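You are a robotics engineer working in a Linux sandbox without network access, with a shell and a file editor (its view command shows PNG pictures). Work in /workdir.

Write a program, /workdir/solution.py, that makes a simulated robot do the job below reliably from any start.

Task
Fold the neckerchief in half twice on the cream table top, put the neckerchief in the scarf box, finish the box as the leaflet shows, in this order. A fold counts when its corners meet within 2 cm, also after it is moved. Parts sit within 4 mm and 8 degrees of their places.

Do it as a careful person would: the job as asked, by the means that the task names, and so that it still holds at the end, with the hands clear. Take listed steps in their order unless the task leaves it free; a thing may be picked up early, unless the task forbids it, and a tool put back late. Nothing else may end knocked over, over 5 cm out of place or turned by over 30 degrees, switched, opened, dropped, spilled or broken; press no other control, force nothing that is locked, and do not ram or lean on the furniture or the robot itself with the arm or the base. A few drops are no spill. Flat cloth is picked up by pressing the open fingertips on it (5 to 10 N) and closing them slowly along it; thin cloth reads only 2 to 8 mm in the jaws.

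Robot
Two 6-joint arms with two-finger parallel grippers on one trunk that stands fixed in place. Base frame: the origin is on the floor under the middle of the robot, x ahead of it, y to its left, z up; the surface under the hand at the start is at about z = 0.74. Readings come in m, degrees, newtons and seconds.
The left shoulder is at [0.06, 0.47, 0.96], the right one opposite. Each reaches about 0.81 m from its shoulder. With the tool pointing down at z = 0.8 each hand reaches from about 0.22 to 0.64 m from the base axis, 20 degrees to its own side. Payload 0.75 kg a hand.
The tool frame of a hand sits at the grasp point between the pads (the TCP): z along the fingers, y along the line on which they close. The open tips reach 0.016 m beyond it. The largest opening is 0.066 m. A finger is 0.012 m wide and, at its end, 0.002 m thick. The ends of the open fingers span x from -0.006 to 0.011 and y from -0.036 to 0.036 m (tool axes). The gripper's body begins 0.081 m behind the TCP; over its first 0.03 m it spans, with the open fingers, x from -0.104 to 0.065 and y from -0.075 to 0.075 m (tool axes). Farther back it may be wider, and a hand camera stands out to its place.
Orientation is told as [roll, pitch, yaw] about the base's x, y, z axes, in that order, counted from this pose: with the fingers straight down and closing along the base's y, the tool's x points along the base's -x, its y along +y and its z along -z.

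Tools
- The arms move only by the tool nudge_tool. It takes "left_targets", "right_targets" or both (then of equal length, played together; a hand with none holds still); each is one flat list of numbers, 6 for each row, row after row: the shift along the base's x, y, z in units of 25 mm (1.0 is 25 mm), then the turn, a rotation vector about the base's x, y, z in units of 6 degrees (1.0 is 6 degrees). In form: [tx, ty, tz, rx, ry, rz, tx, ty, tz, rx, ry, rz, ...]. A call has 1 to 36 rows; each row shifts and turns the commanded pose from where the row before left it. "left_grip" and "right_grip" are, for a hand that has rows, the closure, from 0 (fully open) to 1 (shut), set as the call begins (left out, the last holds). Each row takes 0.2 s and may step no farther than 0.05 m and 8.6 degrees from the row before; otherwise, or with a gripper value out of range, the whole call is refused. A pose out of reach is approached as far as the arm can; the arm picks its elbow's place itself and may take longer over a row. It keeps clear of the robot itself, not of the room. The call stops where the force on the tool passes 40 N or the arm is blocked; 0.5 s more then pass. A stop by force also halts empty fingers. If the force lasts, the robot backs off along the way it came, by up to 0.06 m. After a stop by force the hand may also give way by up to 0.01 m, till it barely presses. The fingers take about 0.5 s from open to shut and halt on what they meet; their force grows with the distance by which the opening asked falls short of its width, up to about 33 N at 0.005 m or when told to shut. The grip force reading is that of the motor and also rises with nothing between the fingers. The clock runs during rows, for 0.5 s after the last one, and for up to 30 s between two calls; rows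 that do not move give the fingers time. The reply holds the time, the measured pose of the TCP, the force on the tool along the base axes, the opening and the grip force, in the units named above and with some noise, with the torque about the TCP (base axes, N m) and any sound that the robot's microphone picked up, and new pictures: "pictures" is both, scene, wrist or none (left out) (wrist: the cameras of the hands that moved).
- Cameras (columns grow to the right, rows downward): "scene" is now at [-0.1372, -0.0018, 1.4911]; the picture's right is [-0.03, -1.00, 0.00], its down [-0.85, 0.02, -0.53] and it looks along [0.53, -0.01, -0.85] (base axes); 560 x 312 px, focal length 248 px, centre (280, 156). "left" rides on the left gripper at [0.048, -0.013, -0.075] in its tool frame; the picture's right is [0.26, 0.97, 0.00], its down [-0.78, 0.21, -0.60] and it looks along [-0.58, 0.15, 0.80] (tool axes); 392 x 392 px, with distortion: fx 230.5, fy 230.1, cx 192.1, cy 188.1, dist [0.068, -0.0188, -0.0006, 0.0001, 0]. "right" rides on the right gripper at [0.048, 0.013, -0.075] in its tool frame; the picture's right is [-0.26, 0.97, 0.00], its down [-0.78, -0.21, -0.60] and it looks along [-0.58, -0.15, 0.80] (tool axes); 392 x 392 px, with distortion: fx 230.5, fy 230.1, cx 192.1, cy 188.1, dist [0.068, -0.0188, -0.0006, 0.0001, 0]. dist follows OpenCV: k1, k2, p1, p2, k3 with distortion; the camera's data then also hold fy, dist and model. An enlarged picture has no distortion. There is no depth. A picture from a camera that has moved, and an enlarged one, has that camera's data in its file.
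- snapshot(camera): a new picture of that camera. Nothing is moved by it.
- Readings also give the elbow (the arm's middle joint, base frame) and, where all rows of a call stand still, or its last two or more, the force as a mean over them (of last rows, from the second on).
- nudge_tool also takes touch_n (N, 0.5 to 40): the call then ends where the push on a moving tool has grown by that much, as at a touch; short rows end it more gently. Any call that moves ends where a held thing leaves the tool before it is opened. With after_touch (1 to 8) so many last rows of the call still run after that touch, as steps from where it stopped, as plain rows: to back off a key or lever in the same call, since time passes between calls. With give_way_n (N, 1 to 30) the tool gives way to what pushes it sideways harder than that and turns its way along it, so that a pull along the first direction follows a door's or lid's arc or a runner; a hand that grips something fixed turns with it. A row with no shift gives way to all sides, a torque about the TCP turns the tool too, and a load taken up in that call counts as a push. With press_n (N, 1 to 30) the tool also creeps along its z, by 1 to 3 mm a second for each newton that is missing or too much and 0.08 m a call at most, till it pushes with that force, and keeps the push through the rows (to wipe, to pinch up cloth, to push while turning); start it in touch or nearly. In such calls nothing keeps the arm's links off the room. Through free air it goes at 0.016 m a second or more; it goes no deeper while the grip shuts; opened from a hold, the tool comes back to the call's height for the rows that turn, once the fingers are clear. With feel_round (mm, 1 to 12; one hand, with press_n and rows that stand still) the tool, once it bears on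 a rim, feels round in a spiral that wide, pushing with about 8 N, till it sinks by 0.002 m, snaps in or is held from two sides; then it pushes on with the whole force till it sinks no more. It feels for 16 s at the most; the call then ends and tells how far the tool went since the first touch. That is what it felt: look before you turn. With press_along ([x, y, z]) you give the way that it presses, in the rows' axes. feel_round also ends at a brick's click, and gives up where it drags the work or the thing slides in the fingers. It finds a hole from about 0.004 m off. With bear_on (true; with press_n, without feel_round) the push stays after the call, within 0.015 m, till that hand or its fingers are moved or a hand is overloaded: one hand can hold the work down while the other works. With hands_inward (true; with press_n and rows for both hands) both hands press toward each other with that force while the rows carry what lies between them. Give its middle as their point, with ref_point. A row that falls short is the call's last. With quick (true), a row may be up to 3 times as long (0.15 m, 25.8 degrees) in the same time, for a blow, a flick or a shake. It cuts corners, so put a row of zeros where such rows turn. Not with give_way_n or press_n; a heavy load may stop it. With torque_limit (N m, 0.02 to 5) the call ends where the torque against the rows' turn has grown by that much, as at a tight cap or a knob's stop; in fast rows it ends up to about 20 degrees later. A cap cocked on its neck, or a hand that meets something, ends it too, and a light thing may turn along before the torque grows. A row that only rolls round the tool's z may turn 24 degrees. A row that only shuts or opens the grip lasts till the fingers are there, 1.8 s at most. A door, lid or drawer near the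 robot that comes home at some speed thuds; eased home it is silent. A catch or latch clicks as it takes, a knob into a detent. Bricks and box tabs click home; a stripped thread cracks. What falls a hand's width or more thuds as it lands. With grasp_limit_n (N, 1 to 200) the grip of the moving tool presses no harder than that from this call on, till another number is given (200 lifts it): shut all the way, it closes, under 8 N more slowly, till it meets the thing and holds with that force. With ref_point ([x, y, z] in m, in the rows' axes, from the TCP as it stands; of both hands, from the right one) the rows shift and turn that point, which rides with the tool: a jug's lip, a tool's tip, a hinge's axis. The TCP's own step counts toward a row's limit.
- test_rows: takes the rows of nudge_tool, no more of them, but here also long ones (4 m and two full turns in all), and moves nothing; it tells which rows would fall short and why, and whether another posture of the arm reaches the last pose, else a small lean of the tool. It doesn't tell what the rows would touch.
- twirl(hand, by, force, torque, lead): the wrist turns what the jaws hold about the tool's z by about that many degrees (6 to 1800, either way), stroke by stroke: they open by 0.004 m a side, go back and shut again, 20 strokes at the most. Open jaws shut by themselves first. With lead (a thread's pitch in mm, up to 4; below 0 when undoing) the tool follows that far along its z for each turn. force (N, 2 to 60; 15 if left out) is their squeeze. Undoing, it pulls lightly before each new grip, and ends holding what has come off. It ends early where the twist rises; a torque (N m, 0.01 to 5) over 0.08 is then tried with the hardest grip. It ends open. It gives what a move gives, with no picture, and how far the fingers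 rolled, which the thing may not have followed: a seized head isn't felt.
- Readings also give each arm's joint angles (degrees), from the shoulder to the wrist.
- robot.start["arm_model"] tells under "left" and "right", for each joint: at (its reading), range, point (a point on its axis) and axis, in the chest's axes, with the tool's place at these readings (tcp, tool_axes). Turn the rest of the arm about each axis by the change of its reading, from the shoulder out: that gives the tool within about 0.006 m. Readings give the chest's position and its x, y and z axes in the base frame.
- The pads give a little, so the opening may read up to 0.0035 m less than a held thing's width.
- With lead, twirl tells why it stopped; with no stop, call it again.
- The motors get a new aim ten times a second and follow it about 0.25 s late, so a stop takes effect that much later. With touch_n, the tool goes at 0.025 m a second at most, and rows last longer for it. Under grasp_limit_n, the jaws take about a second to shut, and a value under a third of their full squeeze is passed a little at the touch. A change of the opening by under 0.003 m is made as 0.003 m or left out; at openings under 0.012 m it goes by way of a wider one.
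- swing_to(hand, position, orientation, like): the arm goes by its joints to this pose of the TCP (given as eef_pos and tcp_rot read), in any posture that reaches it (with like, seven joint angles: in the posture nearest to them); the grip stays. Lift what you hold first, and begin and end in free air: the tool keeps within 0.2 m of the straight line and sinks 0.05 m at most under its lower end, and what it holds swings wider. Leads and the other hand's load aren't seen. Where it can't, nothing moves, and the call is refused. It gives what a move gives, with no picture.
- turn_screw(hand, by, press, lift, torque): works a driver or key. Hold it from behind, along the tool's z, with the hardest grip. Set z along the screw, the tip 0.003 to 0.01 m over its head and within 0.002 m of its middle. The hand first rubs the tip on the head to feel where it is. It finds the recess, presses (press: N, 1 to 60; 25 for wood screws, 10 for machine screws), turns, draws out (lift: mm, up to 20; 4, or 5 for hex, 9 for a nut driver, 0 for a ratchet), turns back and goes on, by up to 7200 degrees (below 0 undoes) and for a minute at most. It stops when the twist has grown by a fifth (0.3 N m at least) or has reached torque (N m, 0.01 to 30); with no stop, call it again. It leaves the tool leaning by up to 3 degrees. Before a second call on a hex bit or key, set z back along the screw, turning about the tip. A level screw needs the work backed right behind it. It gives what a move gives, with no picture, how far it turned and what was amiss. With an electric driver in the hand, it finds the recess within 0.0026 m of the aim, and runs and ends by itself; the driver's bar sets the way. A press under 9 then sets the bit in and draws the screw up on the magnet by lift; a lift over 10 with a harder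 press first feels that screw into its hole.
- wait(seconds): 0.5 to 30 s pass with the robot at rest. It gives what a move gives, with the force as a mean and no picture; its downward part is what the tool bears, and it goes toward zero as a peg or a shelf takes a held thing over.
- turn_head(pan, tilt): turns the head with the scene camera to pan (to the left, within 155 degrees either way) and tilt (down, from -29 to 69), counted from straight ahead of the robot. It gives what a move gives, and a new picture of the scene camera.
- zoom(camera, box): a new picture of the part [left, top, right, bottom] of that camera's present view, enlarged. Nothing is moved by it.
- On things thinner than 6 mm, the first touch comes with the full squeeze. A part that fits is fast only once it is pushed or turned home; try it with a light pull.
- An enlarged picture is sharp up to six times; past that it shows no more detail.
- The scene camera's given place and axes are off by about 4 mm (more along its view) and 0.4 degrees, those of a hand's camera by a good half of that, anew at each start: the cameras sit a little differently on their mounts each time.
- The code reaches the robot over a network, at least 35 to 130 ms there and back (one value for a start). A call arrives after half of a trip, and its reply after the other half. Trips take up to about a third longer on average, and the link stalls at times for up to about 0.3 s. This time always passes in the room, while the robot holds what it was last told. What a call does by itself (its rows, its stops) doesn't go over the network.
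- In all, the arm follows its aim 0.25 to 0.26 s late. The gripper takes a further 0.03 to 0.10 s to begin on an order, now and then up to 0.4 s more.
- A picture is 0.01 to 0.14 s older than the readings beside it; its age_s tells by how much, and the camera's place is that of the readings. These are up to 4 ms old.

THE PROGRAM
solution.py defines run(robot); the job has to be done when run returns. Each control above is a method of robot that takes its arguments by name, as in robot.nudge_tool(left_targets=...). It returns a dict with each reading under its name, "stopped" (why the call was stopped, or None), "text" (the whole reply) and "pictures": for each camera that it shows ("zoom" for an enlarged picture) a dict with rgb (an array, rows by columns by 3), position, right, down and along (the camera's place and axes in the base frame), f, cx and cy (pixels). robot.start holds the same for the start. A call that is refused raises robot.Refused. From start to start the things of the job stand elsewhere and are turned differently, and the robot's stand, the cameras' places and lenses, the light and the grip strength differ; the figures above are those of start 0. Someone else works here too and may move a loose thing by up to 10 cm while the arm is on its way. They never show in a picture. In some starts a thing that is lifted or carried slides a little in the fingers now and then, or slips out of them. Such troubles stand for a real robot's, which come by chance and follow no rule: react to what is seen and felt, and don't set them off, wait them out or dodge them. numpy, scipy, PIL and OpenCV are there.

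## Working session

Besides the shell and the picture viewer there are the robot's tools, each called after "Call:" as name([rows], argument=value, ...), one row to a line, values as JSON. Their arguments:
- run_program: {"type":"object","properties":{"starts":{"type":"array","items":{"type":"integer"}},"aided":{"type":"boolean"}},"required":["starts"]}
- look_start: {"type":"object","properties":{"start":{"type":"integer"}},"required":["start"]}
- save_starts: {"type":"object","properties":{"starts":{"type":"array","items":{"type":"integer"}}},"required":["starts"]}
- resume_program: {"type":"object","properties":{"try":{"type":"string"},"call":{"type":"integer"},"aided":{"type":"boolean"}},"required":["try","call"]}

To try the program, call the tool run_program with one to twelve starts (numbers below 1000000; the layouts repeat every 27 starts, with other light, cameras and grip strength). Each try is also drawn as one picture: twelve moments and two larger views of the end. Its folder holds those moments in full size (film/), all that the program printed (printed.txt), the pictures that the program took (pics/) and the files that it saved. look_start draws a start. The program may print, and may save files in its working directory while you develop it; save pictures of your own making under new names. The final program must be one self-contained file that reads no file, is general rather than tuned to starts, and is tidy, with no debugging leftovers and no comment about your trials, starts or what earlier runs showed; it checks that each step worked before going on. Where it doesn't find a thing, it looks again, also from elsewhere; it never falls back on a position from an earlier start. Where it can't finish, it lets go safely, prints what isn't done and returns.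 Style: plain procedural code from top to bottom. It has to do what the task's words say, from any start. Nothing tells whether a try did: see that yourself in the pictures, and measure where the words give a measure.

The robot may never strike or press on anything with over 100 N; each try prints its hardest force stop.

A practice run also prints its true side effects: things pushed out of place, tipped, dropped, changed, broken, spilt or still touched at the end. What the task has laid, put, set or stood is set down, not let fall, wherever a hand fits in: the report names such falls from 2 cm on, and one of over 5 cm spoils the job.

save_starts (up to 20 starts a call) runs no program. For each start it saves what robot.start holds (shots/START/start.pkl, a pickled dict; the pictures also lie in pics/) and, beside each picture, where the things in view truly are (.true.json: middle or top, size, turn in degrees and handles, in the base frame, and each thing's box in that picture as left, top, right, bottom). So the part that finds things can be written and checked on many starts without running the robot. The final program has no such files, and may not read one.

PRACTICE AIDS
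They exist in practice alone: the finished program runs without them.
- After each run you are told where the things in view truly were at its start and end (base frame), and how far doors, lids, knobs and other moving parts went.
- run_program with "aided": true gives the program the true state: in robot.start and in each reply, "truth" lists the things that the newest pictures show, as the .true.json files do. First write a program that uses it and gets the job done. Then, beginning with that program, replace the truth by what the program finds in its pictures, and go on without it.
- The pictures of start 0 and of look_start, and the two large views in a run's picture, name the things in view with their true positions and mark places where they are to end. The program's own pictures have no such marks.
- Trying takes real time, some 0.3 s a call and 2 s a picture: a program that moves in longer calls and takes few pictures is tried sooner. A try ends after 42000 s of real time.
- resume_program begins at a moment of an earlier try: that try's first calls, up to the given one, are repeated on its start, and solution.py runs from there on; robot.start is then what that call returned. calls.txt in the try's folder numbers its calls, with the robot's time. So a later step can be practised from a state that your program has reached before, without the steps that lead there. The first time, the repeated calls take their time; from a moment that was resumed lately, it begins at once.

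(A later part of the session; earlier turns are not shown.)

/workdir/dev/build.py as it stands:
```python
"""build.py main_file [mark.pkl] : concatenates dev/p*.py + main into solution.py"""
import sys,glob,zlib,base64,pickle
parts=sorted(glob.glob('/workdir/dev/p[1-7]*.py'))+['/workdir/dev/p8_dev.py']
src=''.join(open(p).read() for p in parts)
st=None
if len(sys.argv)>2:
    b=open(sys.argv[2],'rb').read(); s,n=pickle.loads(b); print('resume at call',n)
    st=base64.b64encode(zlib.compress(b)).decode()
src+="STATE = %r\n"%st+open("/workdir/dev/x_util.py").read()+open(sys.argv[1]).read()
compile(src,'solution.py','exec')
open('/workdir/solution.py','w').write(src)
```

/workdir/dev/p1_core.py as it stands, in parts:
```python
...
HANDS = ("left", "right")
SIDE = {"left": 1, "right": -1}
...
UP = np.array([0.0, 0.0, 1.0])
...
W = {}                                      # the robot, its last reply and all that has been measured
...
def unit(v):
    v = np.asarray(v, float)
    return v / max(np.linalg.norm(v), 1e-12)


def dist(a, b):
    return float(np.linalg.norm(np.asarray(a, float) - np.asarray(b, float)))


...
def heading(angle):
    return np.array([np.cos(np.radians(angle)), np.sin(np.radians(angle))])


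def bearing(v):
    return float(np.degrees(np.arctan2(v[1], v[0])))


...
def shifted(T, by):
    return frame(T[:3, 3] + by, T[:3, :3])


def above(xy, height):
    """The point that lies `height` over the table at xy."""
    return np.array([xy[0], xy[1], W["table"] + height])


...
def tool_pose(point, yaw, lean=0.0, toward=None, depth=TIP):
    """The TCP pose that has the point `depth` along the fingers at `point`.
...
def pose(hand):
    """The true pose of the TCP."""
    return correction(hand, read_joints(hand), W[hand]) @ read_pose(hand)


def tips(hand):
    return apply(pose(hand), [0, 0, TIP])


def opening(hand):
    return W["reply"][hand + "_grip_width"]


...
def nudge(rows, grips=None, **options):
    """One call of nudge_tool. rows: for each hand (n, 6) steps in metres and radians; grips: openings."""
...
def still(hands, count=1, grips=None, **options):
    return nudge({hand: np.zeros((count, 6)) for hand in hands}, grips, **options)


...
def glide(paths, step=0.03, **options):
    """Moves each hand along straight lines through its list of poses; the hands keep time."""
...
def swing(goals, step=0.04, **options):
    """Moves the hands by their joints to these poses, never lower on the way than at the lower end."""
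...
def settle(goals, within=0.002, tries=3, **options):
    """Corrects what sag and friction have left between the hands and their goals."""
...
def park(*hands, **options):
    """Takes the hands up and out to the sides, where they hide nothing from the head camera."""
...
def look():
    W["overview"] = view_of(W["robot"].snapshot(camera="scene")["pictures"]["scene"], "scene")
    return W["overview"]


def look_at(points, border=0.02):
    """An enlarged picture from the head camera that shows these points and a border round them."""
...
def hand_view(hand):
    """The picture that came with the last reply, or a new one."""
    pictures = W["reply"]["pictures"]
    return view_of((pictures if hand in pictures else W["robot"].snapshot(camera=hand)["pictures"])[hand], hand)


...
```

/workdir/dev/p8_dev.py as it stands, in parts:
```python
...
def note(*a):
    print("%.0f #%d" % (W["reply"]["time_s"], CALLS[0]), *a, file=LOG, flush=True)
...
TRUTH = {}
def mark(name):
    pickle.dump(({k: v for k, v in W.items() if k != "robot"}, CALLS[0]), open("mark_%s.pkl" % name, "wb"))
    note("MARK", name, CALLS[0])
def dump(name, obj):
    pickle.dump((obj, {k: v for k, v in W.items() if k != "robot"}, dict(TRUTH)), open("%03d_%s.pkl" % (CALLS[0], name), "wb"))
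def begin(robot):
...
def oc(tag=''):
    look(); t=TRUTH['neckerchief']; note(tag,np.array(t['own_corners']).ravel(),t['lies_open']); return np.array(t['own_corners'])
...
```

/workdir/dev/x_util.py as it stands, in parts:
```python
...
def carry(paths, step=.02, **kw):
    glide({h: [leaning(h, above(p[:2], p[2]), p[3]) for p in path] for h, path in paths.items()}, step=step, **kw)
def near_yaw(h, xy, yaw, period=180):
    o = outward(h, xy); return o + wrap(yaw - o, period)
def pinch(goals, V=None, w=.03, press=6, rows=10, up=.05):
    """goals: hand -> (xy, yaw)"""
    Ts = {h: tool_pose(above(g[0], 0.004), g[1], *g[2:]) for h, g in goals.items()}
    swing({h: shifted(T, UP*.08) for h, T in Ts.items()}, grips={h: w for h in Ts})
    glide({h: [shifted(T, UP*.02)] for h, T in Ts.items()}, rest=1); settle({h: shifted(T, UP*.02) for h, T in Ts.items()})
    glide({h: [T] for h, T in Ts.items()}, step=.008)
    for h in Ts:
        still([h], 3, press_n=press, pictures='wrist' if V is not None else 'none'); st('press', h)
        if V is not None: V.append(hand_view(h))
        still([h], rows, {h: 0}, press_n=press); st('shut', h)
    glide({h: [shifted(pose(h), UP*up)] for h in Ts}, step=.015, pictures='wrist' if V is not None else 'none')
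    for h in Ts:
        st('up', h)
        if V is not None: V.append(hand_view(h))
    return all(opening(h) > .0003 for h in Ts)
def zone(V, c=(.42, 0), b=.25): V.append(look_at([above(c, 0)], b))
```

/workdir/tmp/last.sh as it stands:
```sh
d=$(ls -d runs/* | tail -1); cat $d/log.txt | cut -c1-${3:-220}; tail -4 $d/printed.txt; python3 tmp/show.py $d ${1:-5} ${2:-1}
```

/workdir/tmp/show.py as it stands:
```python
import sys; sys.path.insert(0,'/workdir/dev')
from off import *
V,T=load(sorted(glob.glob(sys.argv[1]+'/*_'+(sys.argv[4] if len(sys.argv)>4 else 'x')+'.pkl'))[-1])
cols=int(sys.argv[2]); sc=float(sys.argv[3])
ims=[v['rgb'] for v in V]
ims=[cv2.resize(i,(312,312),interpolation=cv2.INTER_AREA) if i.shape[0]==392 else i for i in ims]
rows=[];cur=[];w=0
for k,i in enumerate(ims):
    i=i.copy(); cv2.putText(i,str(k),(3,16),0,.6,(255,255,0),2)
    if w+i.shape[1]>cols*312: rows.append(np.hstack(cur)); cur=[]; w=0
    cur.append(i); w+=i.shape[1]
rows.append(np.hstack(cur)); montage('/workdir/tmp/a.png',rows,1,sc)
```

View /workdir/tmp/a.png

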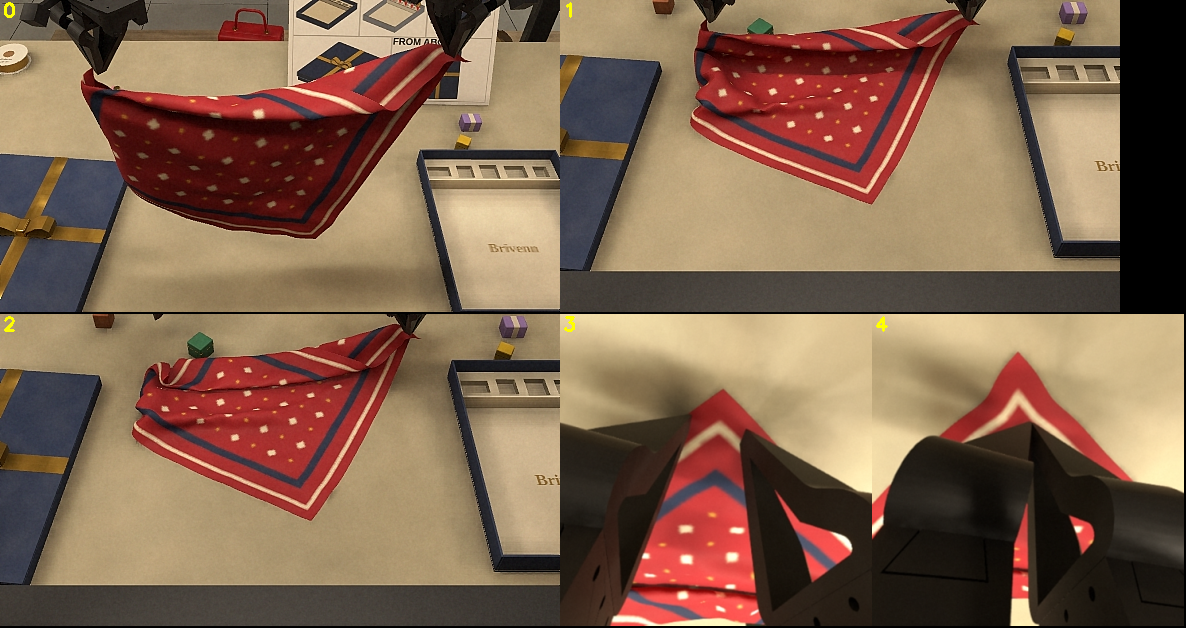

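```bash
cd /workdir && cat > dev/m_x.py <<'E'
def brief(tag,h,t0):
    r=W['reply']; extra=[l for l in r['text'].split('\n') if not l.startswith(('left','right','time','chest','head'))]
    note(tag,'dt %.1f'%(r['time_s']-t0),'z %.4f'%tips(h)[2],'fz',r[h+'_ft_force'][2],'w',r[h+'_grip_width'],'F',r[h+'_gripper_force'],extra)
def run(robot):
    begin(robot); V=[]
    h='left'
    carry({'left':[(.55,.18,.03,-45)]}); still(['left'],2,{'left':.04}); carry({'left':[(.55,.18,.15,-45)]})
    for w,ins,ang,mode in ((.025,.025,0,'p10'),(.04,.035,0,'p10'),(.04,.035,0,'plain'),(.04,.035,0,'steps'),(.035,.03,90,'p10'),(.035,.03,90,'steps'),(.04,.035,0,'p2')):
        c=oc('---- %s'%((w,ins,ang,mode),))
        d=unit(unit(c[0,:2]-c[1,:2])*.3+heading(5)); xy=c[1,:2]+[-.003,.002]+d*ins
        T=tool_pose(above(xy,.004),near_yaw(h,xy,bearing(d)+ang))
        swing({h:shifted(T,UP*.05)},grips={h:w}); glide({h:[shifted(T,UP*.02)]},rest=1); settle({h:shifted(T,UP*.02)})
        glide({h:[T]},step=.008); t0=W['reply']['time_s']
        still([h],5,press_n=7,pictures='wrist'); brief('press',h,t0); V.append(hand_view(h)); t0=W['reply']['time_s']
        if mode=='p10': still([h],10,{h:0},press_n=7); brief('shut',h,t0)
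        if mode=='p2': still([h],2,{h:0},press_n=7); brief('shut',h,t0)
        if mode=='plain': still([h],3,{h:0}); brief('shut',h,t0)
        if mode=='steps':
            for g in list(np.arange(w-.007,.011,-.007))+[0]:
                still([h],1,{h:g}); brief('step',h,t0)
        V.append(hand_view(h)); t0=W['reply']['time_s']
        P=pose(h); glide({h:[shifted(P,UP*.07)]},step=.015,pictures='wrist'); brief('up',h,t0); V.append(hand_view(h))
        c=oc('up'); note('corner-tips',c[1]+[-.003,.002,0]-tips(h))
        glide({h:[shifted(P,UP*.006)]},step=.015); still([h],2,{h:.03}); glide({h:[shifted(P,UP*.07)]},step=.02,pictures='wrist'); V.append(hand_view(h))
    dump('x',V)
E
python3 dev/build.py dev/m_x.py runs/017_start1/mark_D.pkl
```

```text
resume at call 74
```

Call:
resume_program(try="runs/017_start1", call=74, aided=true)

```text
start 1: the program crashed; ended at 219 s after 64 calls; force stops 0; side effects: neckerchief is still touched; picture: runs/018_start1/film.png
truly, at the start (base frame, m): neckerchief middle [0.411, -0.02, 0.761], its own corners [[0.378, 0.086, 0.741], [0.364, -0.036, 0.741], [0.48, -0.151, 0.741], [0.441, 0.03, 0.741]], 25% lying open; cream table top top [0.56, 0.0, 0.74], turned -90.0 degrees; scarf box top [0.359, -0.385, 0.744], turned -90.0 degrees; scarf box lid middle [0.38, 0.41, 0.766], turned -95.0 degrees; scent bottle middle [0.721, 0.333, 0.756], turned -116.0 degrees; cedar block middle [0.661, 0.289, 0.755], turned 177.0 degrees; ring case middle [0.594, 0.123, 0.755], turned 52.0 degrees; guest soap middle [0.64, -0.383, 0.754], turned 91.0 degrees; lip balm middle [0.58, -0.354, 0.754], turned -31.0 degrees
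truly, at the end (base frame, m): neckerchief middle [0.493, 0.01, 0.751], its own corners [[0.482, 0.13, 0.741], [0.291, -0.093, 0.742], [0.528, -0.203, 0.843], [0.497, 0.083, 0.741]], 52% lying open; cream table top top [0.56, 0.0, 0.74], turned -90.0 degrees; scarf box top [0.359, -0.385, 0.744], turned -90.0 degrees; scarf box lid middle [0.38, 0.41, 0.766], turned -95.0 degrees; scent bottle middle [0.721, 0.333, 0.756], turned -116.0 degrees; cedar block middle [0.661, 0.289, 0.755], turned 177.0 degrees; ring case middle [0.594, 0.123, 0.755], turned 52.0 degrees; guest soap middle [0.64, -0.383, 0.754], turned 91.0 degrees; lip balm middle [0.58, -0.354, 0.754], turned -31.0 degrees; leaflet middle [0.802, -0.232, 0.873], turned -91.0 degrees; scarf box middle [0.39, -0.385, 0.76], turned -90.0 degrees
Traceback (most recent call last):
  File "solution.py", line 719, in run
    swing({h:shifted(T,UP*.05)},grips={h:w}); glide({h:[shifted(T,UP*.02)]},rest=1); settle({h:shifted(T,UP*.02)})
    ~~~~~^^^^^^^^^^^^^^^^^^^^^^^^^^^^^^^^^^^
  File "solution.py", line 276, in swing
    raise Trouble(f"the {hand} arm cannot reach {np.round(goal[:3, 3], 2)}")
<run_path>.Trouble: the left arm cannot reach [ 0.32 -0.08  0.81]
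```

```bash
cd /workdir && sh tmp/last.sh 8 .6 | grep -v " up \[" | cut -c1-170
```

```text
140 #78 ---- (0.025, 0.025, 0, 'p10') [ 0.501  0.149  0.752  0.301 -0.042  0.742  0.527 -0.202  0.844  0.503  0.095  0.741] 0.5
147 #82 press dt 1.6 z 0.7410 fz 9.6 w 0.0245 F 0.1 []
151 #83 shut dt 3.5 z 0.7411 fz 9.4 w 0.0 F 18.6 []
152 #85 up dt 1.9 z 0.7826 fz -4.8 w 0.0 F 19.1 []
152 #86 corner-tips [-0.029 -0.015 -0.041]
156 #90 ---- (0.04, 0.035, 0, 'p10') [ 0.501  0.148  0.751  0.292 -0.044  0.742  0.528 -0.202  0.844  0.503  0.094  0.741] 0.51
165 #97 press dt 1.6 z 0.7414 fz 9.4 w 0.0403 F 0.4 []
173 #98 shut dt 7.5 z 0.7412 fz 9.8 w 0.0012 F 1.6 []
174 #100 up dt 1.7 z 0.7827 fz -4.6 w 0.0006 F 0.0 []
174 #101 corner-tips [-0.031 -0.032 -0.041]
178 #105 ---- (0.04, 0.035, 0, 'plain') [ 0.494  0.142  0.741  0.295 -0.066  0.742  0.528 -0.203  0.843  0.503  0.092  0.741] 0.51
186 #111 press dt 2.1 z 0.7413 fz 10.8 w 0.039 F 0.5 []
192 #112 shut dt 6.1 z 0.7411 fz 9.3 w 0.0022 F 2.4 []
192 #114 !! nudge_tool stopped in row 5 (left hand): the held thing left the tool; the commanded pose is now the measured one []
194 #114 up dt 2.1 z 0.7669 fz 0.7 w 0.0 F 18.6 ['stopped in row 5 (left hand): the held thing left the tool; the commanded pose is now the measured one']
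194 #115 corner-tips [-0.039 -0.02  -0.025]
198 #119 ---- (0.04, 0.035, 0, 'steps') [ 0.488  0.137  0.741  0.288 -0.074  0.742  0.528 -0.203  0.843  0.5    0.088  0.741] 0.52
207 #126 press dt 1.6 z 0.7415 fz 5.0 w 0.0401 F 0.0 []
208 #127 step dt 1.3 z 0.7414 fz 3.2 w 0.0335 F 0.9 []
210 #128 step dt 2.8 z 0.7415 fz 3.1 w 0.0234 F 0.1 []
210 #129 step dt 3.8 z 0.7416 fz 2.6 w 0.0186 F 0.1 []
212 #130 step dt 4.9 z 0.7413 fz 3.7 w 0.0125 F 1.0 []
213 #131 step dt 6.1 z 0.7412 fz 3.4 w 0.0 F 19.0 []
215 #133 up dt 1.9 z 0.7899 fz -4.6 w 0.0 F 19.1 []
215 #134 corner-tips [-0.03  -0.028 -0.048]
219 #138 ---- (0.035, 0.03, 90, 'p10') [ 0.482  0.13   0.741  0.291 -0.093  0.742  0.528 -0.203  0.843  0.497  0.083  0.741] 0.52
    ~~~~~^^^^^^^^^^^^^^^^^^^^^^^^^^^^^^^^^^^
  File "solution.py", line 276, in swing
    raise Trouble(f"the {hand} arm cannot reach {np.round(goal[:3, 3], 2)}")
<run_path>.Trouble: the left arm cannot reach [ 0.32 -0.08  0.81]Traceback (most recent call last):
  File "/workdir/tmp/show.py", line 3, in <module>
    V,T=load(sorted(glob.glob(sys.argv[1]+'/*_'+(sys.argv[4] if len(sys.argv)>4 else 'x')+'.pkl'))[-1])
             ~~~~~~~~~~~~~~~~~~~~~~~~~~~~~~~~~~~~~~~~~~~~~~~~~~~~~~~~~~~~~~~~~~~~~~~~~~~~~~~~~~~~~^^^^
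IndexError: list index out of range
```

View /workdir/tmp/a.png

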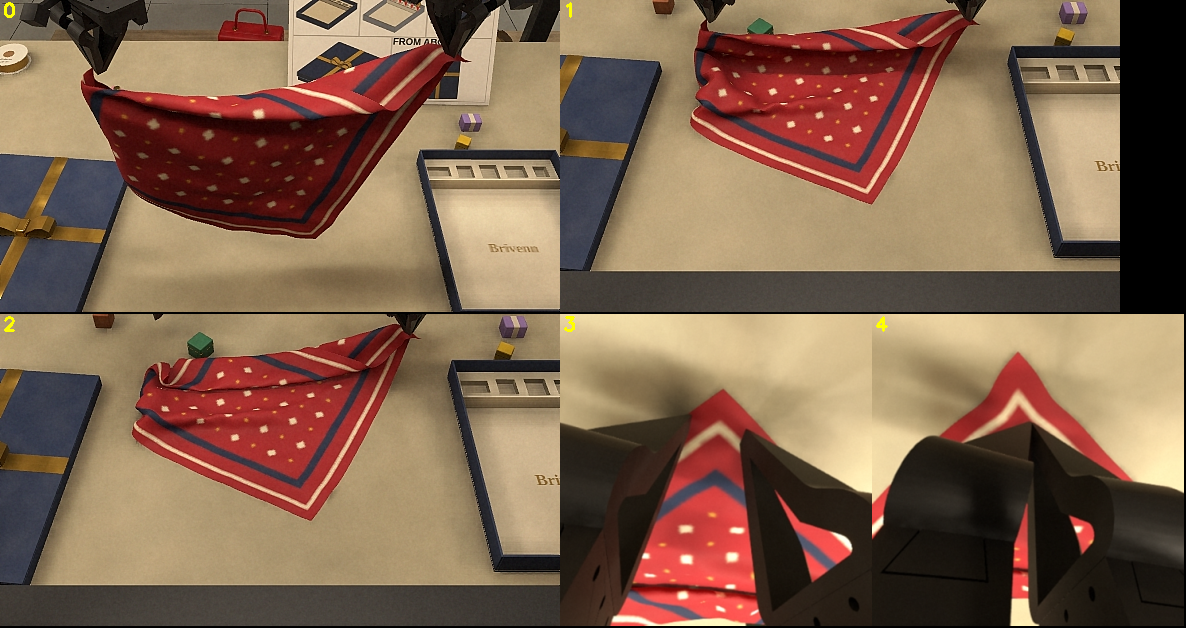

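```bash
cd /workdir && ls runs/018_start1/pics/*left.png | wc -l; python3 - <<'E'
import cv2,glob,numpy as np
fs=sorted(glob.glob('/workdir/runs/018_start1/pics/*left.png'))[-16:]
ims=[cv2.resize(cv2.imread(f)[20:260,76:316],(360,360),interpolation=cv2.INTER_CUBIC) for f in fs]
cv2.imwrite('/workdir/tmp/a.png',np.vstack([np.hstack(ims[i:i+4]) for i in range(0,16,4)]))
E
```

```text
16
```

View /workdir/tmp/a.png

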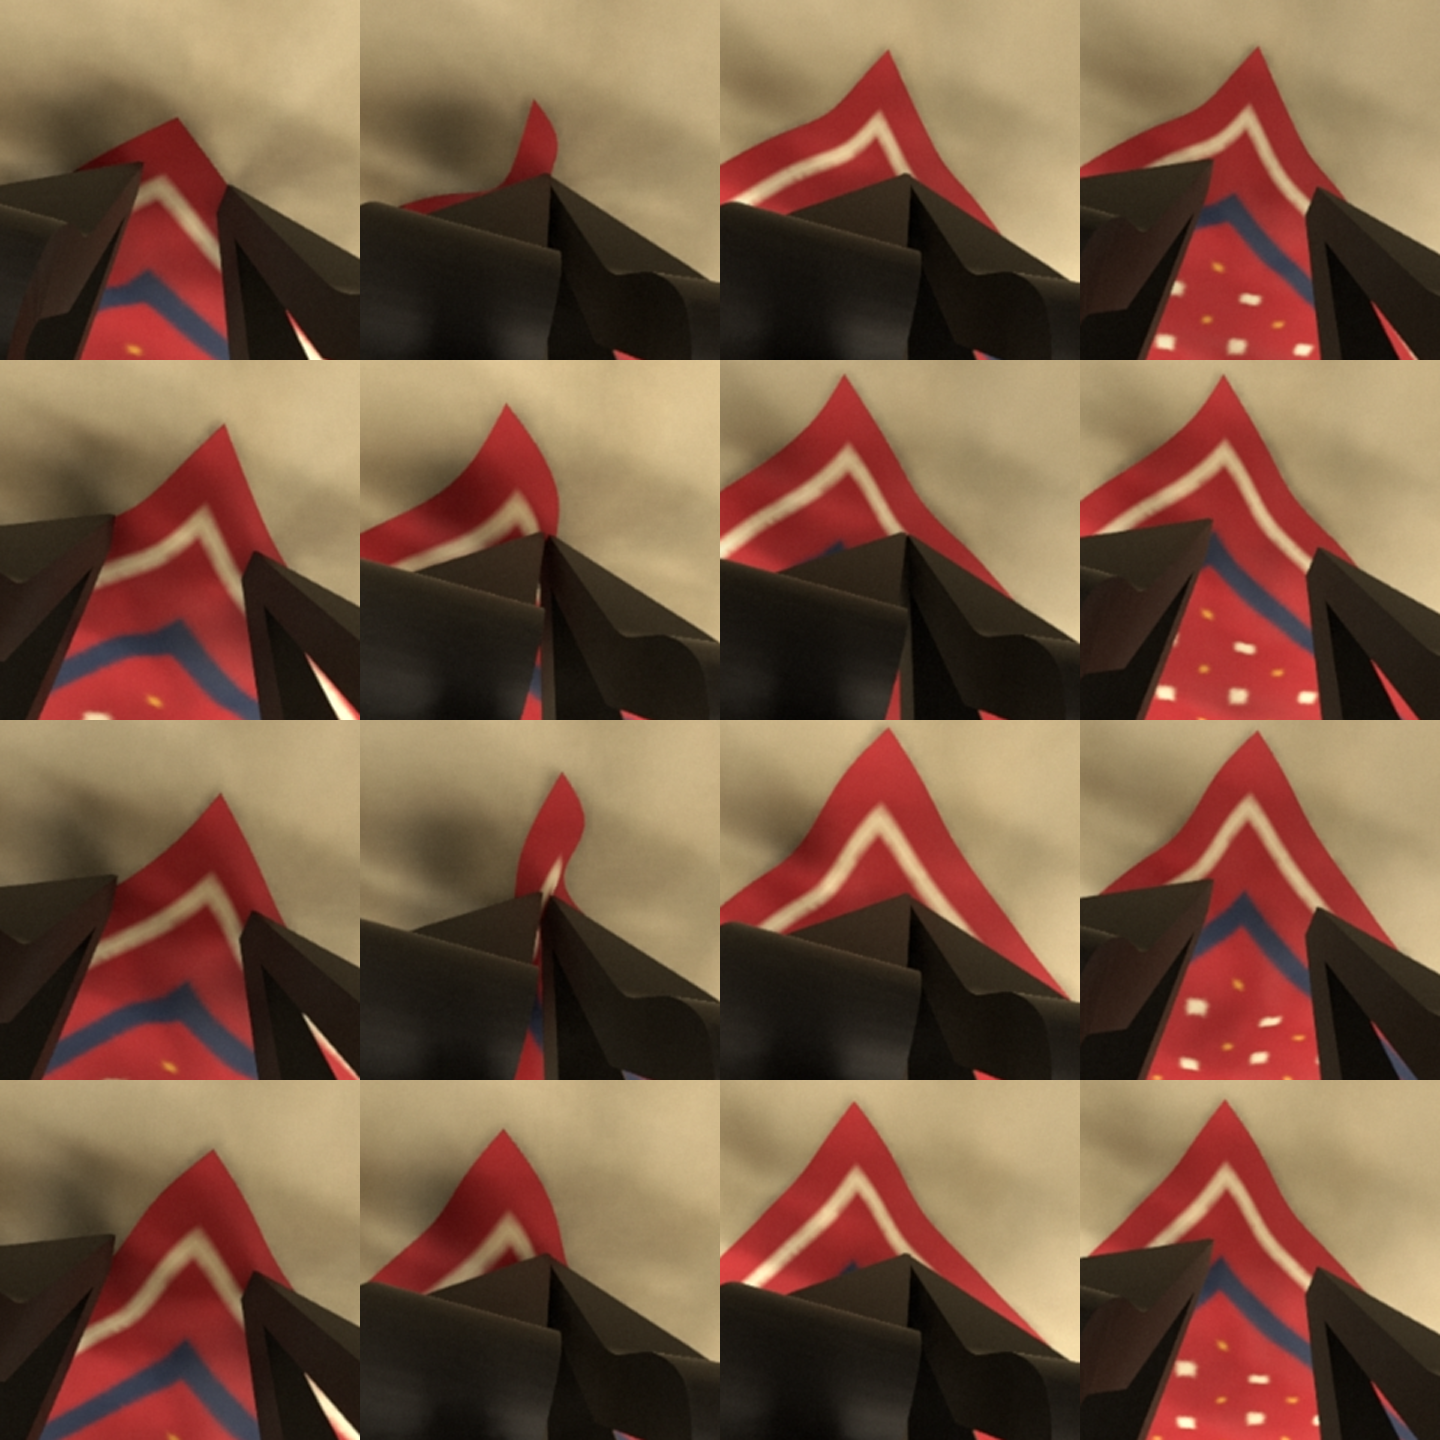

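```bash
cd /workdir && cat >> dev/x_util.py <<'E'
def brief(tag,h,t0):
    r=W['reply']
    note(tag,'dt %.1f'%(r['time_s']-t0),'z %.4f'%tips(h)[2],'tilt %.1f %.1f'%tuple(np.degrees(pose(h)[2,[1,0]])),'fz',r[h+'_ft_force'][2],'w',r[h+'_grip_width'],'F',r[h+'_gripper_force'])
def crop(v): return {'rgb':cv2.resize(v['rgb'][10:290,56:336],(312,312))}
def guarded(f):
    def run(robot):
        V=[]; begin(robot)
        try: f(V)
        except Exception as e:
            import traceback; note('EXC',traceback.format_exc()[-400:])
        dump('x',V)
    return run
E
cat > dev/m_x.py <<'E'
@guarded
def run(V):
    h='left'
    carry({'left':[(.55,.18,.03,-45)]}); still(['left'],2,{'left':.04}); carry({'left':[(.55,.18,.15,-45)]})
    for w,a,b,e,mode in ((.04,.03,.015,0,'p10'),(.04,.03,.015,1,'p10'),(.03,.025,.012,0,'p10'),(.03,.025,.012,1,'p10'),(.066,.045,.02,0,'p10'),(.04,.03,.015,0,'plain')):
        c=oc('---- %s'%((w,a,b,e,mode),))
        E=[heading(62),heading(-30)]; xy=c[1,:2]+[-.003,.002]+E[e]*a+E[1-e]*b
        T=tool_pose(above(xy,.004),near_yaw(h,xy,bearing(E[e])+90))
        swing({h:shifted(T,UP*.05)},grips={h:w}); glide({h:[shifted(T,UP*.02)]},rest=1); settle({h:shifted(T,UP*.02)})
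        glide({h:[T]},step=.008); t0=W['reply']['time_s']
        still([h],5,press_n=7,pictures='wrist'); brief('press',h,t0); V.append(crop(hand_view(h))); t0=W['reply']['time_s']
        if mode=='p10': still([h],10,{h:0},press_n=7); brief('shut',h,t0)
        if mode=='plain': still([h],3,{h:0}); brief('shut',h,t0)
        V.append(crop(hand_view(h))); t0=W['reply']['time_s']
        P=pose(h); glide({h:[shifted(P,UP*.09)]},step=.015,pictures='wrist'); brief('up',h,t0); V.append(crop(hand_view(h)))
        look(); note('corner-tips',np.array(TRUTH['neckerchief']['own_corners'][1])+[-.003,.002,0]-tips(h))
        glide({h:[shifted(P,UP*.006)]},step=.015); still([h],2,{h:.03}); glide({h:[shifted(P,UP*.07)]},step=.02,pictures='wrist'); V.append(crop(hand_view(h)))
E
python3 dev/build.py dev/m_x.py runs/017_start1/mark_D.pkl
```

```text
resume at call 74
```

Call:
resume_program(try="runs/017_start1", call=74, aided=true)

```text
start 1: the program ran to its end; ended at 247 s after 74 calls; force stops 0; side effects: neckerchief is still touched; picture: runs/019_start1/film.png
truly, at the start (base frame, m): neckerchief middle [0.411, -0.02, 0.761], its own corners [[0.378, 0.086, 0.741], [0.364, -0.036, 0.741], [0.48, -0.151, 0.741], [0.441, 0.03, 0.741]], 25% lying open; cream table top top [0.56, 0.0, 0.74], turned -90.0 degrees; scarf box top [0.359, -0.385, 0.744], turned -90.0 degrees; scarf box lid middle [0.38, 0.41, 0.766], turned -95.0 degrees; scent bottle middle [0.721, 0.333, 0.756], turned -116.0 degrees; cedar block middle [0.661, 0.289, 0.755], turned 177.0 degrees; ring case middle [0.594, 0.123, 0.755], turned 52.0 degrees; guest soap middle [0.64, -0.383, 0.754], turned 91.0 degrees; lip balm middle [0.58, -0.354, 0.754], turned -31.0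 degrees
truly, at the end (base frame, m): neckerchief middle [0.468, 0.0, 0.75], its own corners [[0.451, 0.118, 0.741], [0.272, -0.107, 0.741], [0.528, -0.203, 0.841], [0.471, 0.073, 0.741]], 52% lying open; cream table top top [0.56, 0.0, 0.74], turned -90.0 degrees; scarf box top [0.359, -0.385, 0.744], turned -90.0 degrees; scarf box lid middle [0.38, 0.41, 0.766], turned -95.0 degrees; scent bottle middle [0.721, 0.333, 0.756], turned -116.0 degrees; cedar block middle [0.661, 0.289, 0.755], turned 177.0 degrees; ring case middle [0.594, 0.123, 0.755], turned 52.0 degrees; guest soap middle [0.64, -0.383, 0.754], turned 91.0 degrees; lip balm middle [0.58, -0.354, 0.754], turned -31.0 degrees; leaflet middle [0.802, -0.232, 0.873], turned -91.0 degrees; scarf box middle [0.39, -0.385, 0.76], turned -90.0 degrees
```

```bash
cd /workdir && sh tmp/last.sh 8 .6 120
```

```text
140 #78 ---- (0.04, 0.03, 0.015, 0, 'p10') [ 0.501  0.149  0.752  0.301 -0.042  0.742  0.527 -0.202  0.844  0.504  0.095
149 #84 press dt 1.7 z 0.7412 tilt -0.6 -0.9 fz 12.1 w 0.0398 F 0.5
157 #85 shut dt 7.4 z 0.7413 tilt -1.0 -1.3 fz 9.9 w 0.003 F 4.4
159 #87 up dt 2.0 z 0.8020 tilt 0.6 1.1 fz -4.9 w 0.0024 F 2.9
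159 #88 corner-tips [-0.019  0.006 -0.015]
163 #92 ---- (0.04, 0.03, 0.015, 1, 'p10') [ 0.492  0.141  0.741  0.287 -0.065  0.744  0.528 -0.202  0.843  0.502  0.091
172 #97 press dt 1.6 z 0.7456 tilt 1.2 -0.8 fz 3.3 w 0.0404 F 0.0
174 #98 shut dt 2.8 z 0.7413 tilt 2.1 -1.3 fz 9.6 w 0.0 F 17.0
176 #100 up dt 2.0 z 0.8029 tilt -0.0 0.2 fz -4.1 w 0.0 F 17.1
176 #101 corner-tips [-0.037  0.01  -0.06 ]
181 #105 ---- (0.03, 0.025, 0.012, 0, 'p10') [ 0.492  0.141  0.741  0.285 -0.061  0.743  0.528 -0.203  0.843  0.502  0.0
191 #112 press dt 1.6 z 0.7412 tilt -0.6 -0.8 fz 10.9 w 0.0302 F 0.7
199 #113 shut dt 7.4 z 0.7410 tilt -0.9 -0.9 fz 9.5 w 0.0016 F 2.2
201 #115 up dt 2.0 z 0.8030 tilt 0.9 1.5 fz -5.3 w 0.0008 F 0.1
201 #116 corner-tips [-0.027 -0.026 -0.062]
205 #120 ---- (0.03, 0.025, 0.012, 1, 'p10') [ 0.489  0.14   0.741  0.281 -0.067  0.741  0.528 -0.203  0.842  0.5    0.0
216 #127 press dt 1.7 z 0.7417 tilt 0.8 -0.8 fz 2.5 w 0.0298 F 0.0
219 #128 shut dt 3.2 z 0.7413 tilt 1.4 -1.2 fz 9.9 w 0.0 F 18.5
221 #130 up dt 2.0 z 0.8030 tilt -0.6 0.3 fz -4.3 w 0.0 F 19.2
221 #131 corner-tips [-0.022 -0.    -0.062]
225 #135 ---- (0.066, 0.045, 0.02, 0, 'p10') [ 0.489  0.14   0.741  0.285 -0.07   0.741  0.528 -0.203  0.842  0.5    0.0
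234 #140 press dt 1.7 z 0.7415 tilt -0.7 -0.5 fz 4.3 w 0.066 F 0.0
241 #141 shut dt 7.4 z 0.7412 tilt -1.5 -1.4 fz 8.5 w 0.003 F 5.8
243 #143 up dt 2.0 z 0.8020 tilt 0.2 0.9 fz -5.1 w 0.003 F 5.0
243 #144 corner-tips [-0.026  0.003 -0.012]
247 #148 ---- (0.04, 0.03, 0.015, 0, 'plain') [ 0.451  0.118  0.741  0.272 -0.107  0.741  0.528 -0.203  0.841  0.471  0.
247 #148 EXC V)
         ~^^^
  File "solution.py", line 728, in run
    swing({h:shifted(T,UP*.05)},grips={h:w}); glide({h:[shifted(T,UP*.02)]},rest=1); settle({h:shifted(T,UP*.02)})
    ~~~~~^^^^^^^^^^^^^^^^^^^^^^^^^^^^^^^^^^^
  File "solution.py", line 276, in swing
    raise Trouble(f"the {hand} arm cannot reach {np.round(goal[:3, 3], 2)}")
<run_path>.Trouble: the left arm cannot reach [ 0.3  -0.09  0.81]
```

View /workdir/tmp/a.png

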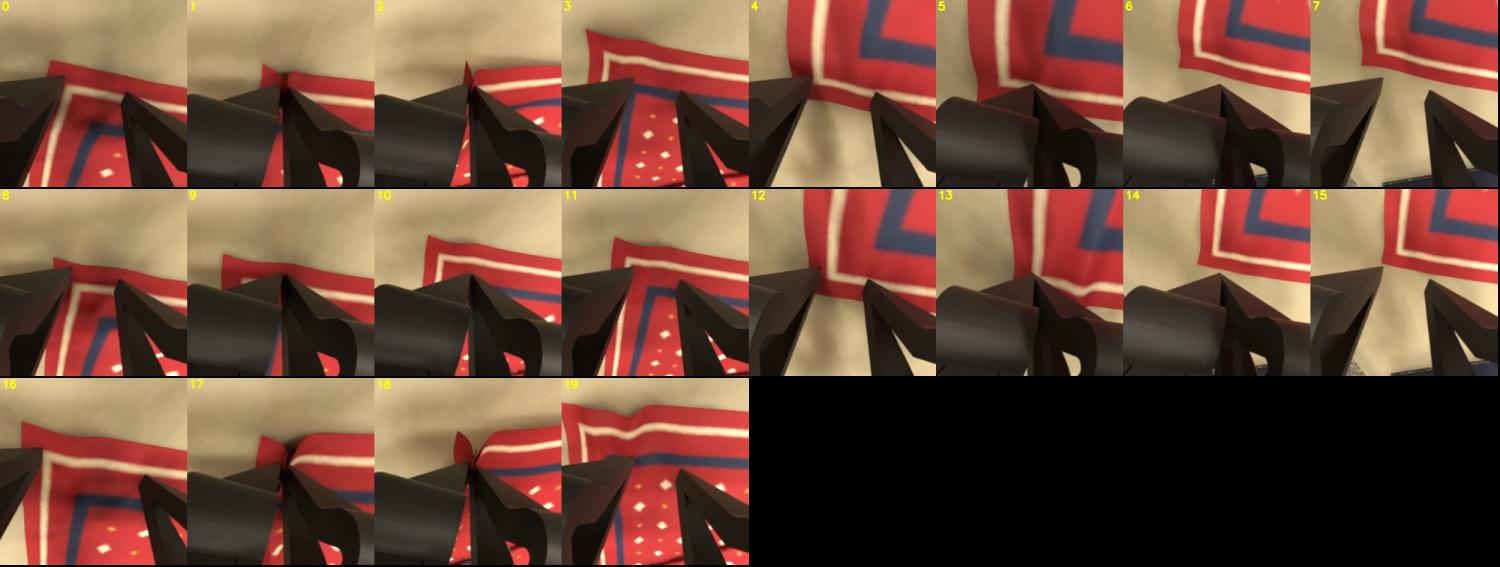

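```bash
cd /workdir
python3 - <<'E'
s=open('/workdir/dev/x_util.py').read()
a=s.index('def pinch'); b=s.index('def zone')
s=s[:a]+'''def pinch(goals, V=None, w=.045, press=7, up=.06, high=0.0):
    """goals: hand -> (xy, yaw[, lean])"""
    Ts = {h: tool_pose(above(g[0], 0.003 + high), g[1], *g[2:]) for h, g in goals.items()}
    swing({h: shifted(T, UP*.06) for h, T in Ts.items()}, grips={h: w for h in Ts})
    glide({h: [shifted(T, UP*.02)] for h, T in Ts.items()}, rest=1); settle({h: shifted(T, UP*.02) for h, T in Ts.items()})
    glide({h: [T] for h, T in Ts.items()}, step=.008)
    for h in Ts:
        t0=W['reply']['time_s']
        still([h], 8, press_n=press); brief('press', h, t0)
        P=pose(h); fix=np.cross(P[:3,1],UP)*-P[2,1]
        nudge({h:[np.r_[0,0,0,fix]]+[np.zeros(6)]*3}, press_n=press, pictures='wrist' if V is not None else 'none'); brief('level', h, t0)
        if V is not None: V.append(crop(hand_view(h)))
        t0=W['reply']['time_s']
        still([h], 10, {h: 0}, press_n=press); brief('shut', h, t0)
    glide({h: [shifted(pose(h), UP*up)] for h in Ts}, step=.015, pictures='wrist' if V is not None else 'none')
    for h in Ts:
        st('up', h)
        if V is not None: V.append(crop(hand_view(h)))
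    return all(opening(h) > .0012 for h in Ts)
def release(hands, w=.03, up=.07):
    still(hands, 3, {h: w for h in hands}); glide({h: [shifted(pose(h), UP*up)] for h in hands}, step=.015)
OFF=np.array([-.003,.002])
'''+s[b:]
open('/workdir/dev/x_util.py','w').write(s)
E
cat > dev/m_x.py <<'E'
@guarded
def run(V):
    h='left'
    carry({'left':[(.55,.18,.03,-45)]}); still(['left'],2,{'left':.04}); carry({'left':[(.55,.18,.15,-45)]})
    c=oc(); E=[heading(62),heading(-30)]
    ok=pinch({h:(c[1,:2]+OFF+E[1]*.031+E[0]*.015,near_yaw(h,c[1],-30+90-180,360))},V)
    if not ok: return
    carry({'left':[(.30,.08,.2,-100),(.26,.14,.44,-70)],'right':[(.42,-.17,.2,45),(.26,-.16,.44,45)]},rest=5); oc('hang'); V.append(look_at([[.3,-.25,1.2],[.3,.25,1.2],[.3,0,.75]]))
    st('l','left'); st('r','right')
    mark('hang2')
    carry({'left':[(.24,.14,.39,-70),(.56,.14,.08,-60),(.575,.14,.02,-60)],'right':[(.24,-.16,.39,45),(.56,-.16,.08,45),(.575,-.16,.02,45)]},rest=3); oc('laid'); zone(V)
    release(HANDS); park(*HANDS); c=oc('flat'); zone(V); note([dist(c[i],c[i-1]) for i in range(4)])
    mark('flat')
E
python3 dev/build.py dev/m_x.py runs/017_start1/mark_D.pkl
```

```text
resume at call 74
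```

Call:
resume_program(try="runs/017_start1", call=74, aided=true)

```text
start 1: the program ran to its end; ended at 184 s after 25 calls; force stops 0; side effects: none; picture: runs/020_start1/film.png
truly, at the start (base frame, m): neckerchief middle [0.411, -0.02, 0.761], its own corners [[0.378, 0.086, 0.741], [0.364, -0.036, 0.741], [0.48, -0.151, 0.741], [0.441, 0.03, 0.741]], 25% lying open; cream table top top [0.56, 0.0, 0.74], turned -90.0 degrees; scarf box top [0.359, -0.385, 0.744], turned -90.0 degrees; scarf box lid middle [0.38, 0.41, 0.766], turned -95.0 degrees; scent bottle middle [0.721, 0.333, 0.756], turned -116.0 degrees; cedar block middle [0.661, 0.289, 0.755], turned 177.0 degrees; ring case middle [0.594, 0.123, 0.755], turned 52.0 degrees; guest soap middle [0.64, -0.383, 0.754], turned 91.0 degrees; lip balm middle [0.58, -0.354, 0.754], turned -31.0 degrees
truly, at the end (base frame, m): neckerchief middle [0.475, 0.025, 0.745], its own corners [[0.276, 0.213, 0.741], [0.562, 0.121, 0.741], [0.548, -0.173, 0.758], [0.347, -0.161, 0.756]], 71% lying open; cream table top top [0.56, 0.0, 0.74], turned -90.0 degrees; scarf box top [0.359, -0.385, 0.744], turned -90.0 degrees; scarf box lid middle [0.38, 0.41, 0.766], turned -95.0 degrees; scent bottle middle [0.721, 0.333, 0.756], turned -116.0 degrees; cedar block middle [0.661, 0.289, 0.755], turned 177.0 degrees; ring case middle [0.627, 0.112, 0.755], turned 94.0 degrees; guest soap middle [0.64, -0.383, 0.754], turned 91.0 degrees; lip balm middle [0.58, -0.354, 0.754], turned -31.0 degrees; scarf box middle [0.39, -0.385, 0.76], turned -90.0 degrees
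```

```bash
cd /workdir && sh tmp/last.sh 4 1
```

```text
140 #78  [ 0.501  0.149  0.752  0.301 -0.042  0.742  0.527 -0.202  0.844  0.504  0.095  0.741] 0.5
150 #84 press dt 2.2 z 0.7414 tilt 0.8 -0.5 fz 9.9 w 0.0449 F 0.2
152 #85 level dt 3.7 z 0.7413 tilt 0.3 -0.6 fz 10.3 w 0.0447 F 0.1
158 #86 shut dt 6.4 z 0.7409 tilt 0.8 -0.9 fz 9.6 w 0.0021 F 22.9
160 #87 up [ 0.328 -0.039  0.771] [3.4, -6.1, -4.3] 0.002 22.7
167 #89 hang [ 0.219  0.14   0.854  0.271  0.111  1.186  0.25  -0.176  1.193  0.263 -0.125  0.863] 0.11
167 #90 l [0.268 0.13  1.2  ] [-5.1, 10.9, -12.4] 0.002 22.4
167 #90 r [ 0.266 -0.157  1.184] [-5.6, -8.7, -11.3] 0.0022 3.1
167 #90 MARK hang2 90
174 #92 laid [ 0.276  0.213  0.741  0.577  0.122  0.744  0.553 -0.181  0.767  0.347 -0.161  0.756] 0.7
184 #98 flat [ 0.276  0.213  0.741  0.562  0.121  0.741  0.548 -0.173  0.758  0.347 -0.161  0.756] 0.71
184 #99 [0.38097506480083443, 0.30043302082161344, 0.29482367611845556, 0.20136782265297506]
184 #99 MARK flat 99
```

View /workdir/tmp/a.png

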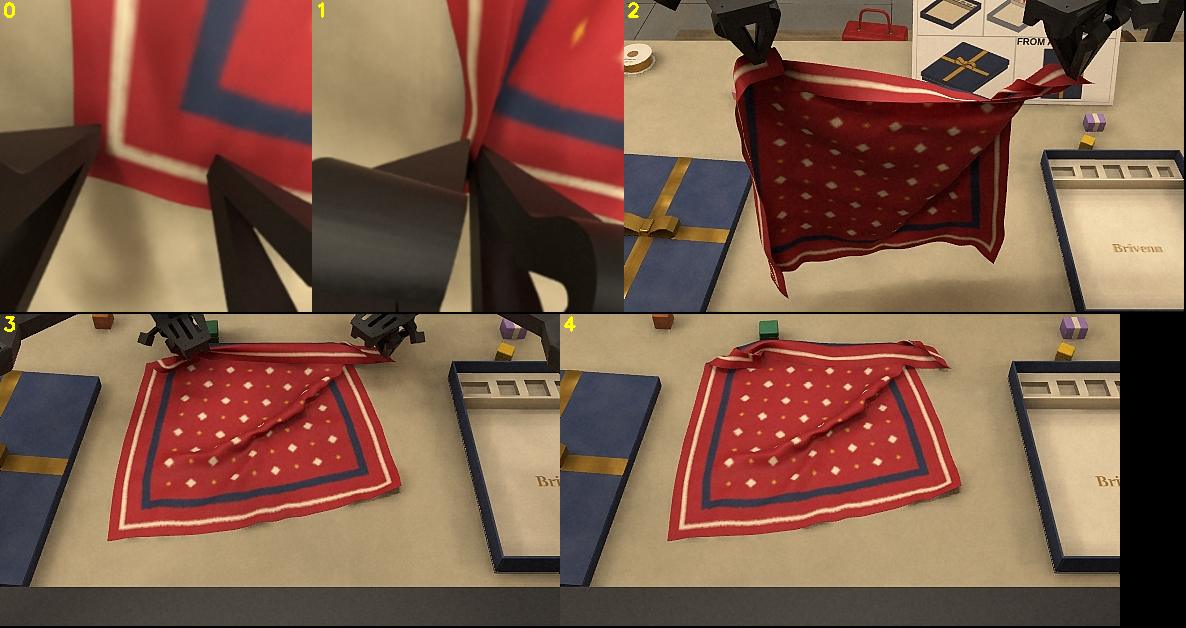

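```bash
cd /workdir && cat >> dev/x_util.py <<'E'
def bar(path, half, yaws, step=.02, **kw):
    """path: (x,y,h,phi): phi = direction square to the bar"""
    carry({h: [(*(np.array(p[:2]) + SIDE[h]*half*heading(p[3]+90)), p[2], p[3]+yaws[h]) for p in path] for h in HANDS}, step=step, **kw)
def edge_pinch(h, p, along, across, V, a=.031, b=.015, flip=0, **kw):
    xy = p[:2]+OFF+along*a+across*b
    return pinch({h: (xy, near_yaw(h, xy, bearing(across)+flip, 360))}, V, **kw)
E
cat > dev/m_x.py <<'E'
@guarded
def run(V):
    c=oc(); V.append(look_at([above([.45,0],0)],.08))
    e=unit(c[3,:2]-c[0,:2]); n=np.array([-e[1],e[0]])
    ok=edge_pinch('left',c[0],e,n,V,up=.03); c=oc()
    ok&=edge_pinch('right',c[3],-e,n,V,up=.03); oc()
    if not ok: return
    Y={'left':0,'right':0}
    bar([(.36,0,.15,0),(.45,0,.42,0)],.145,Y,rest=5); oc('hang'); V.append(look_at([[.45,-.25,1.2],[.45,.25,1.2],[.45,0,.75]]))
    st('l','left'); st('r','right'); mark('hang3')
    bar([(.58,0,.40,0),(.56,0,.36,0),(.26,0,.07,0),(.235,0,.02,0)],.145,Y,rest=3); oc('laid'); zone(V)
    release(HANDS); park(*HANDS); c=oc('flat'); zone(V); note([dist(c[i],c[i-1]) for i in range(4)])
    mark('flat')
E
python3 dev/build.py dev/m_x.py runs/020_start1/mark_flat.pkl
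```

```text
resume at call 99
```

Call:
resume_program(try="runs/020_start1", call=99, aided=true)

```text
start 1: the program ran to its end; ended at 251 s after 34 calls; force stops 0; side effects: none; picture: runs/021_start1/film.png
truly, at the start (base frame, m): neckerchief middle [0.411, -0.02, 0.761], its own corners [[0.378, 0.086, 0.741], [0.364, -0.036, 0.741], [0.48, -0.151, 0.741], [0.441, 0.03, 0.741]], 25% lying open; cream table top top [0.56, 0.0, 0.74], turned -90.0 degrees; scarf box top [0.359, -0.385, 0.744], turned -90.0 degrees; scarf box lid middle [0.38, 0.41, 0.766], turned -95.0 degrees; scent bottle middle [0.721, 0.333, 0.756], turned -116.0 degrees; cedar block middle [0.661, 0.289, 0.755], turned 177.0 degrees; ring case middle [0.594, 0.123, 0.755], turned 52.0 degrees; guest soap middle [0.64, -0.383, 0.754], turned 91.0 degrees; lip balm middle [0.58, -0.354, 0.754], turned -31.0 degrees
truly, at the end (base frame, m): neckerchief middle [0.39, -0.011, 0.742], its own corners [[0.198, 0.165, 0.741], [0.582, 0.174, 0.741], [0.582, -0.215, 0.745], [0.193, -0.192, 0.741]], 95% lying open; cream table top top [0.56, 0.0, 0.74], turned -90.0 degrees; scarf box top [0.359, -0.385, 0.744], turned -90.0 degrees; scarf box lid middle [0.38, 0.41, 0.766], turned -95.0 degrees; scent bottle middle [0.721, 0.333, 0.756], turned -116.0 degrees; cedar block middle [0.661, 0.289, 0.755], turned 177.0 degrees; ring case middle [0.627, 0.112, 0.755], turned 94.0 degrees; guest soap middle [0.64, -0.383, 0.754], turned 91.0 degrees; lip balm middle [0.58, -0.354, 0.754], turned -31.0 degrees; scarf box middle [0.39, -0.385, 0.76], turned -90.0 degrees
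```

```bash
cd /workdir && sh tmp/last.sh 5 1
```

```text
184 #100  [ 0.276  0.213  0.741  0.562  0.121  0.741  0.548 -0.173  0.758  0.347 -0.161  0.756] 0.71
196 #108 press dt 2.3 z 0.7406 tilt -0.3 -0.4 fz 5.7 w 0.0452 F 0.3
198 #109 level dt 3.7 z 0.7406 tilt -0.4 -0.4 fz 11.4 w 0.0453 F 0.9
205 #110 shut dt 7.5 z 0.7406 tilt -0.6 -0.7 fz 10.8 w 0.0023 F 5.8
206 #111 up [0.295 0.188 0.759] [0.9, -2.0, -5.0] 0.0023 6.6
206 #112  [ 0.28   0.188  0.743  0.56   0.123  0.741  0.544 -0.171  0.758  0.337 -0.148  0.757] 0.69
216 #116 press dt 2.2 z 0.7411 tilt 0.7 -0.8 fz 9.6 w 0.0445 F 0.0
217 #117 level dt 3.6 z 0.7410 tilt 0.5 -0.9 fz 10.9 w 0.0445 F 0.1
225 #118 shut dt 7.4 z 0.7411 tilt 0.4 -1.0 fz 9.4 w 0.0024 F 3.6
226 #119 up [ 0.343 -0.111  0.755] [3.7, 6.0, -5.6] 0.0022 3.3
226 #120  [ 0.281  0.186  0.746  0.56   0.122  0.741  0.536 -0.165  0.764  0.338 -0.141  0.741] 0.67
233 #122 hang [ 0.444  0.144  1.14   0.505  0.161  0.822  0.591 -0.145  0.84   0.451 -0.165  1.142] 0.13
233 #123 l [0.454 0.139 1.159] [-11.9, 9.6, -10.8] 0.0022 6.3
233 #123 r [ 0.459 -0.137  1.161] [8.6, 8.5, 7.9] 0.0021 3.2
233 #123 MARK hang3 123
242 #126 laid [ 0.221  0.158  0.753  0.58   0.174  0.741  0.582 -0.215  0.745  0.227 -0.173  0.749] 0.87
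250 #132 flat [ 0.198  0.165  0.741  0.582  0.174  0.741  0.582 -0.215  0.745  0.193 -0.192  0.741] 0.95
250 #133 [0.35703501228871093, 0.38410545427004805, 0.38902056500910076, 0.3896998845265417]
250 #133 MARK flat 133
```

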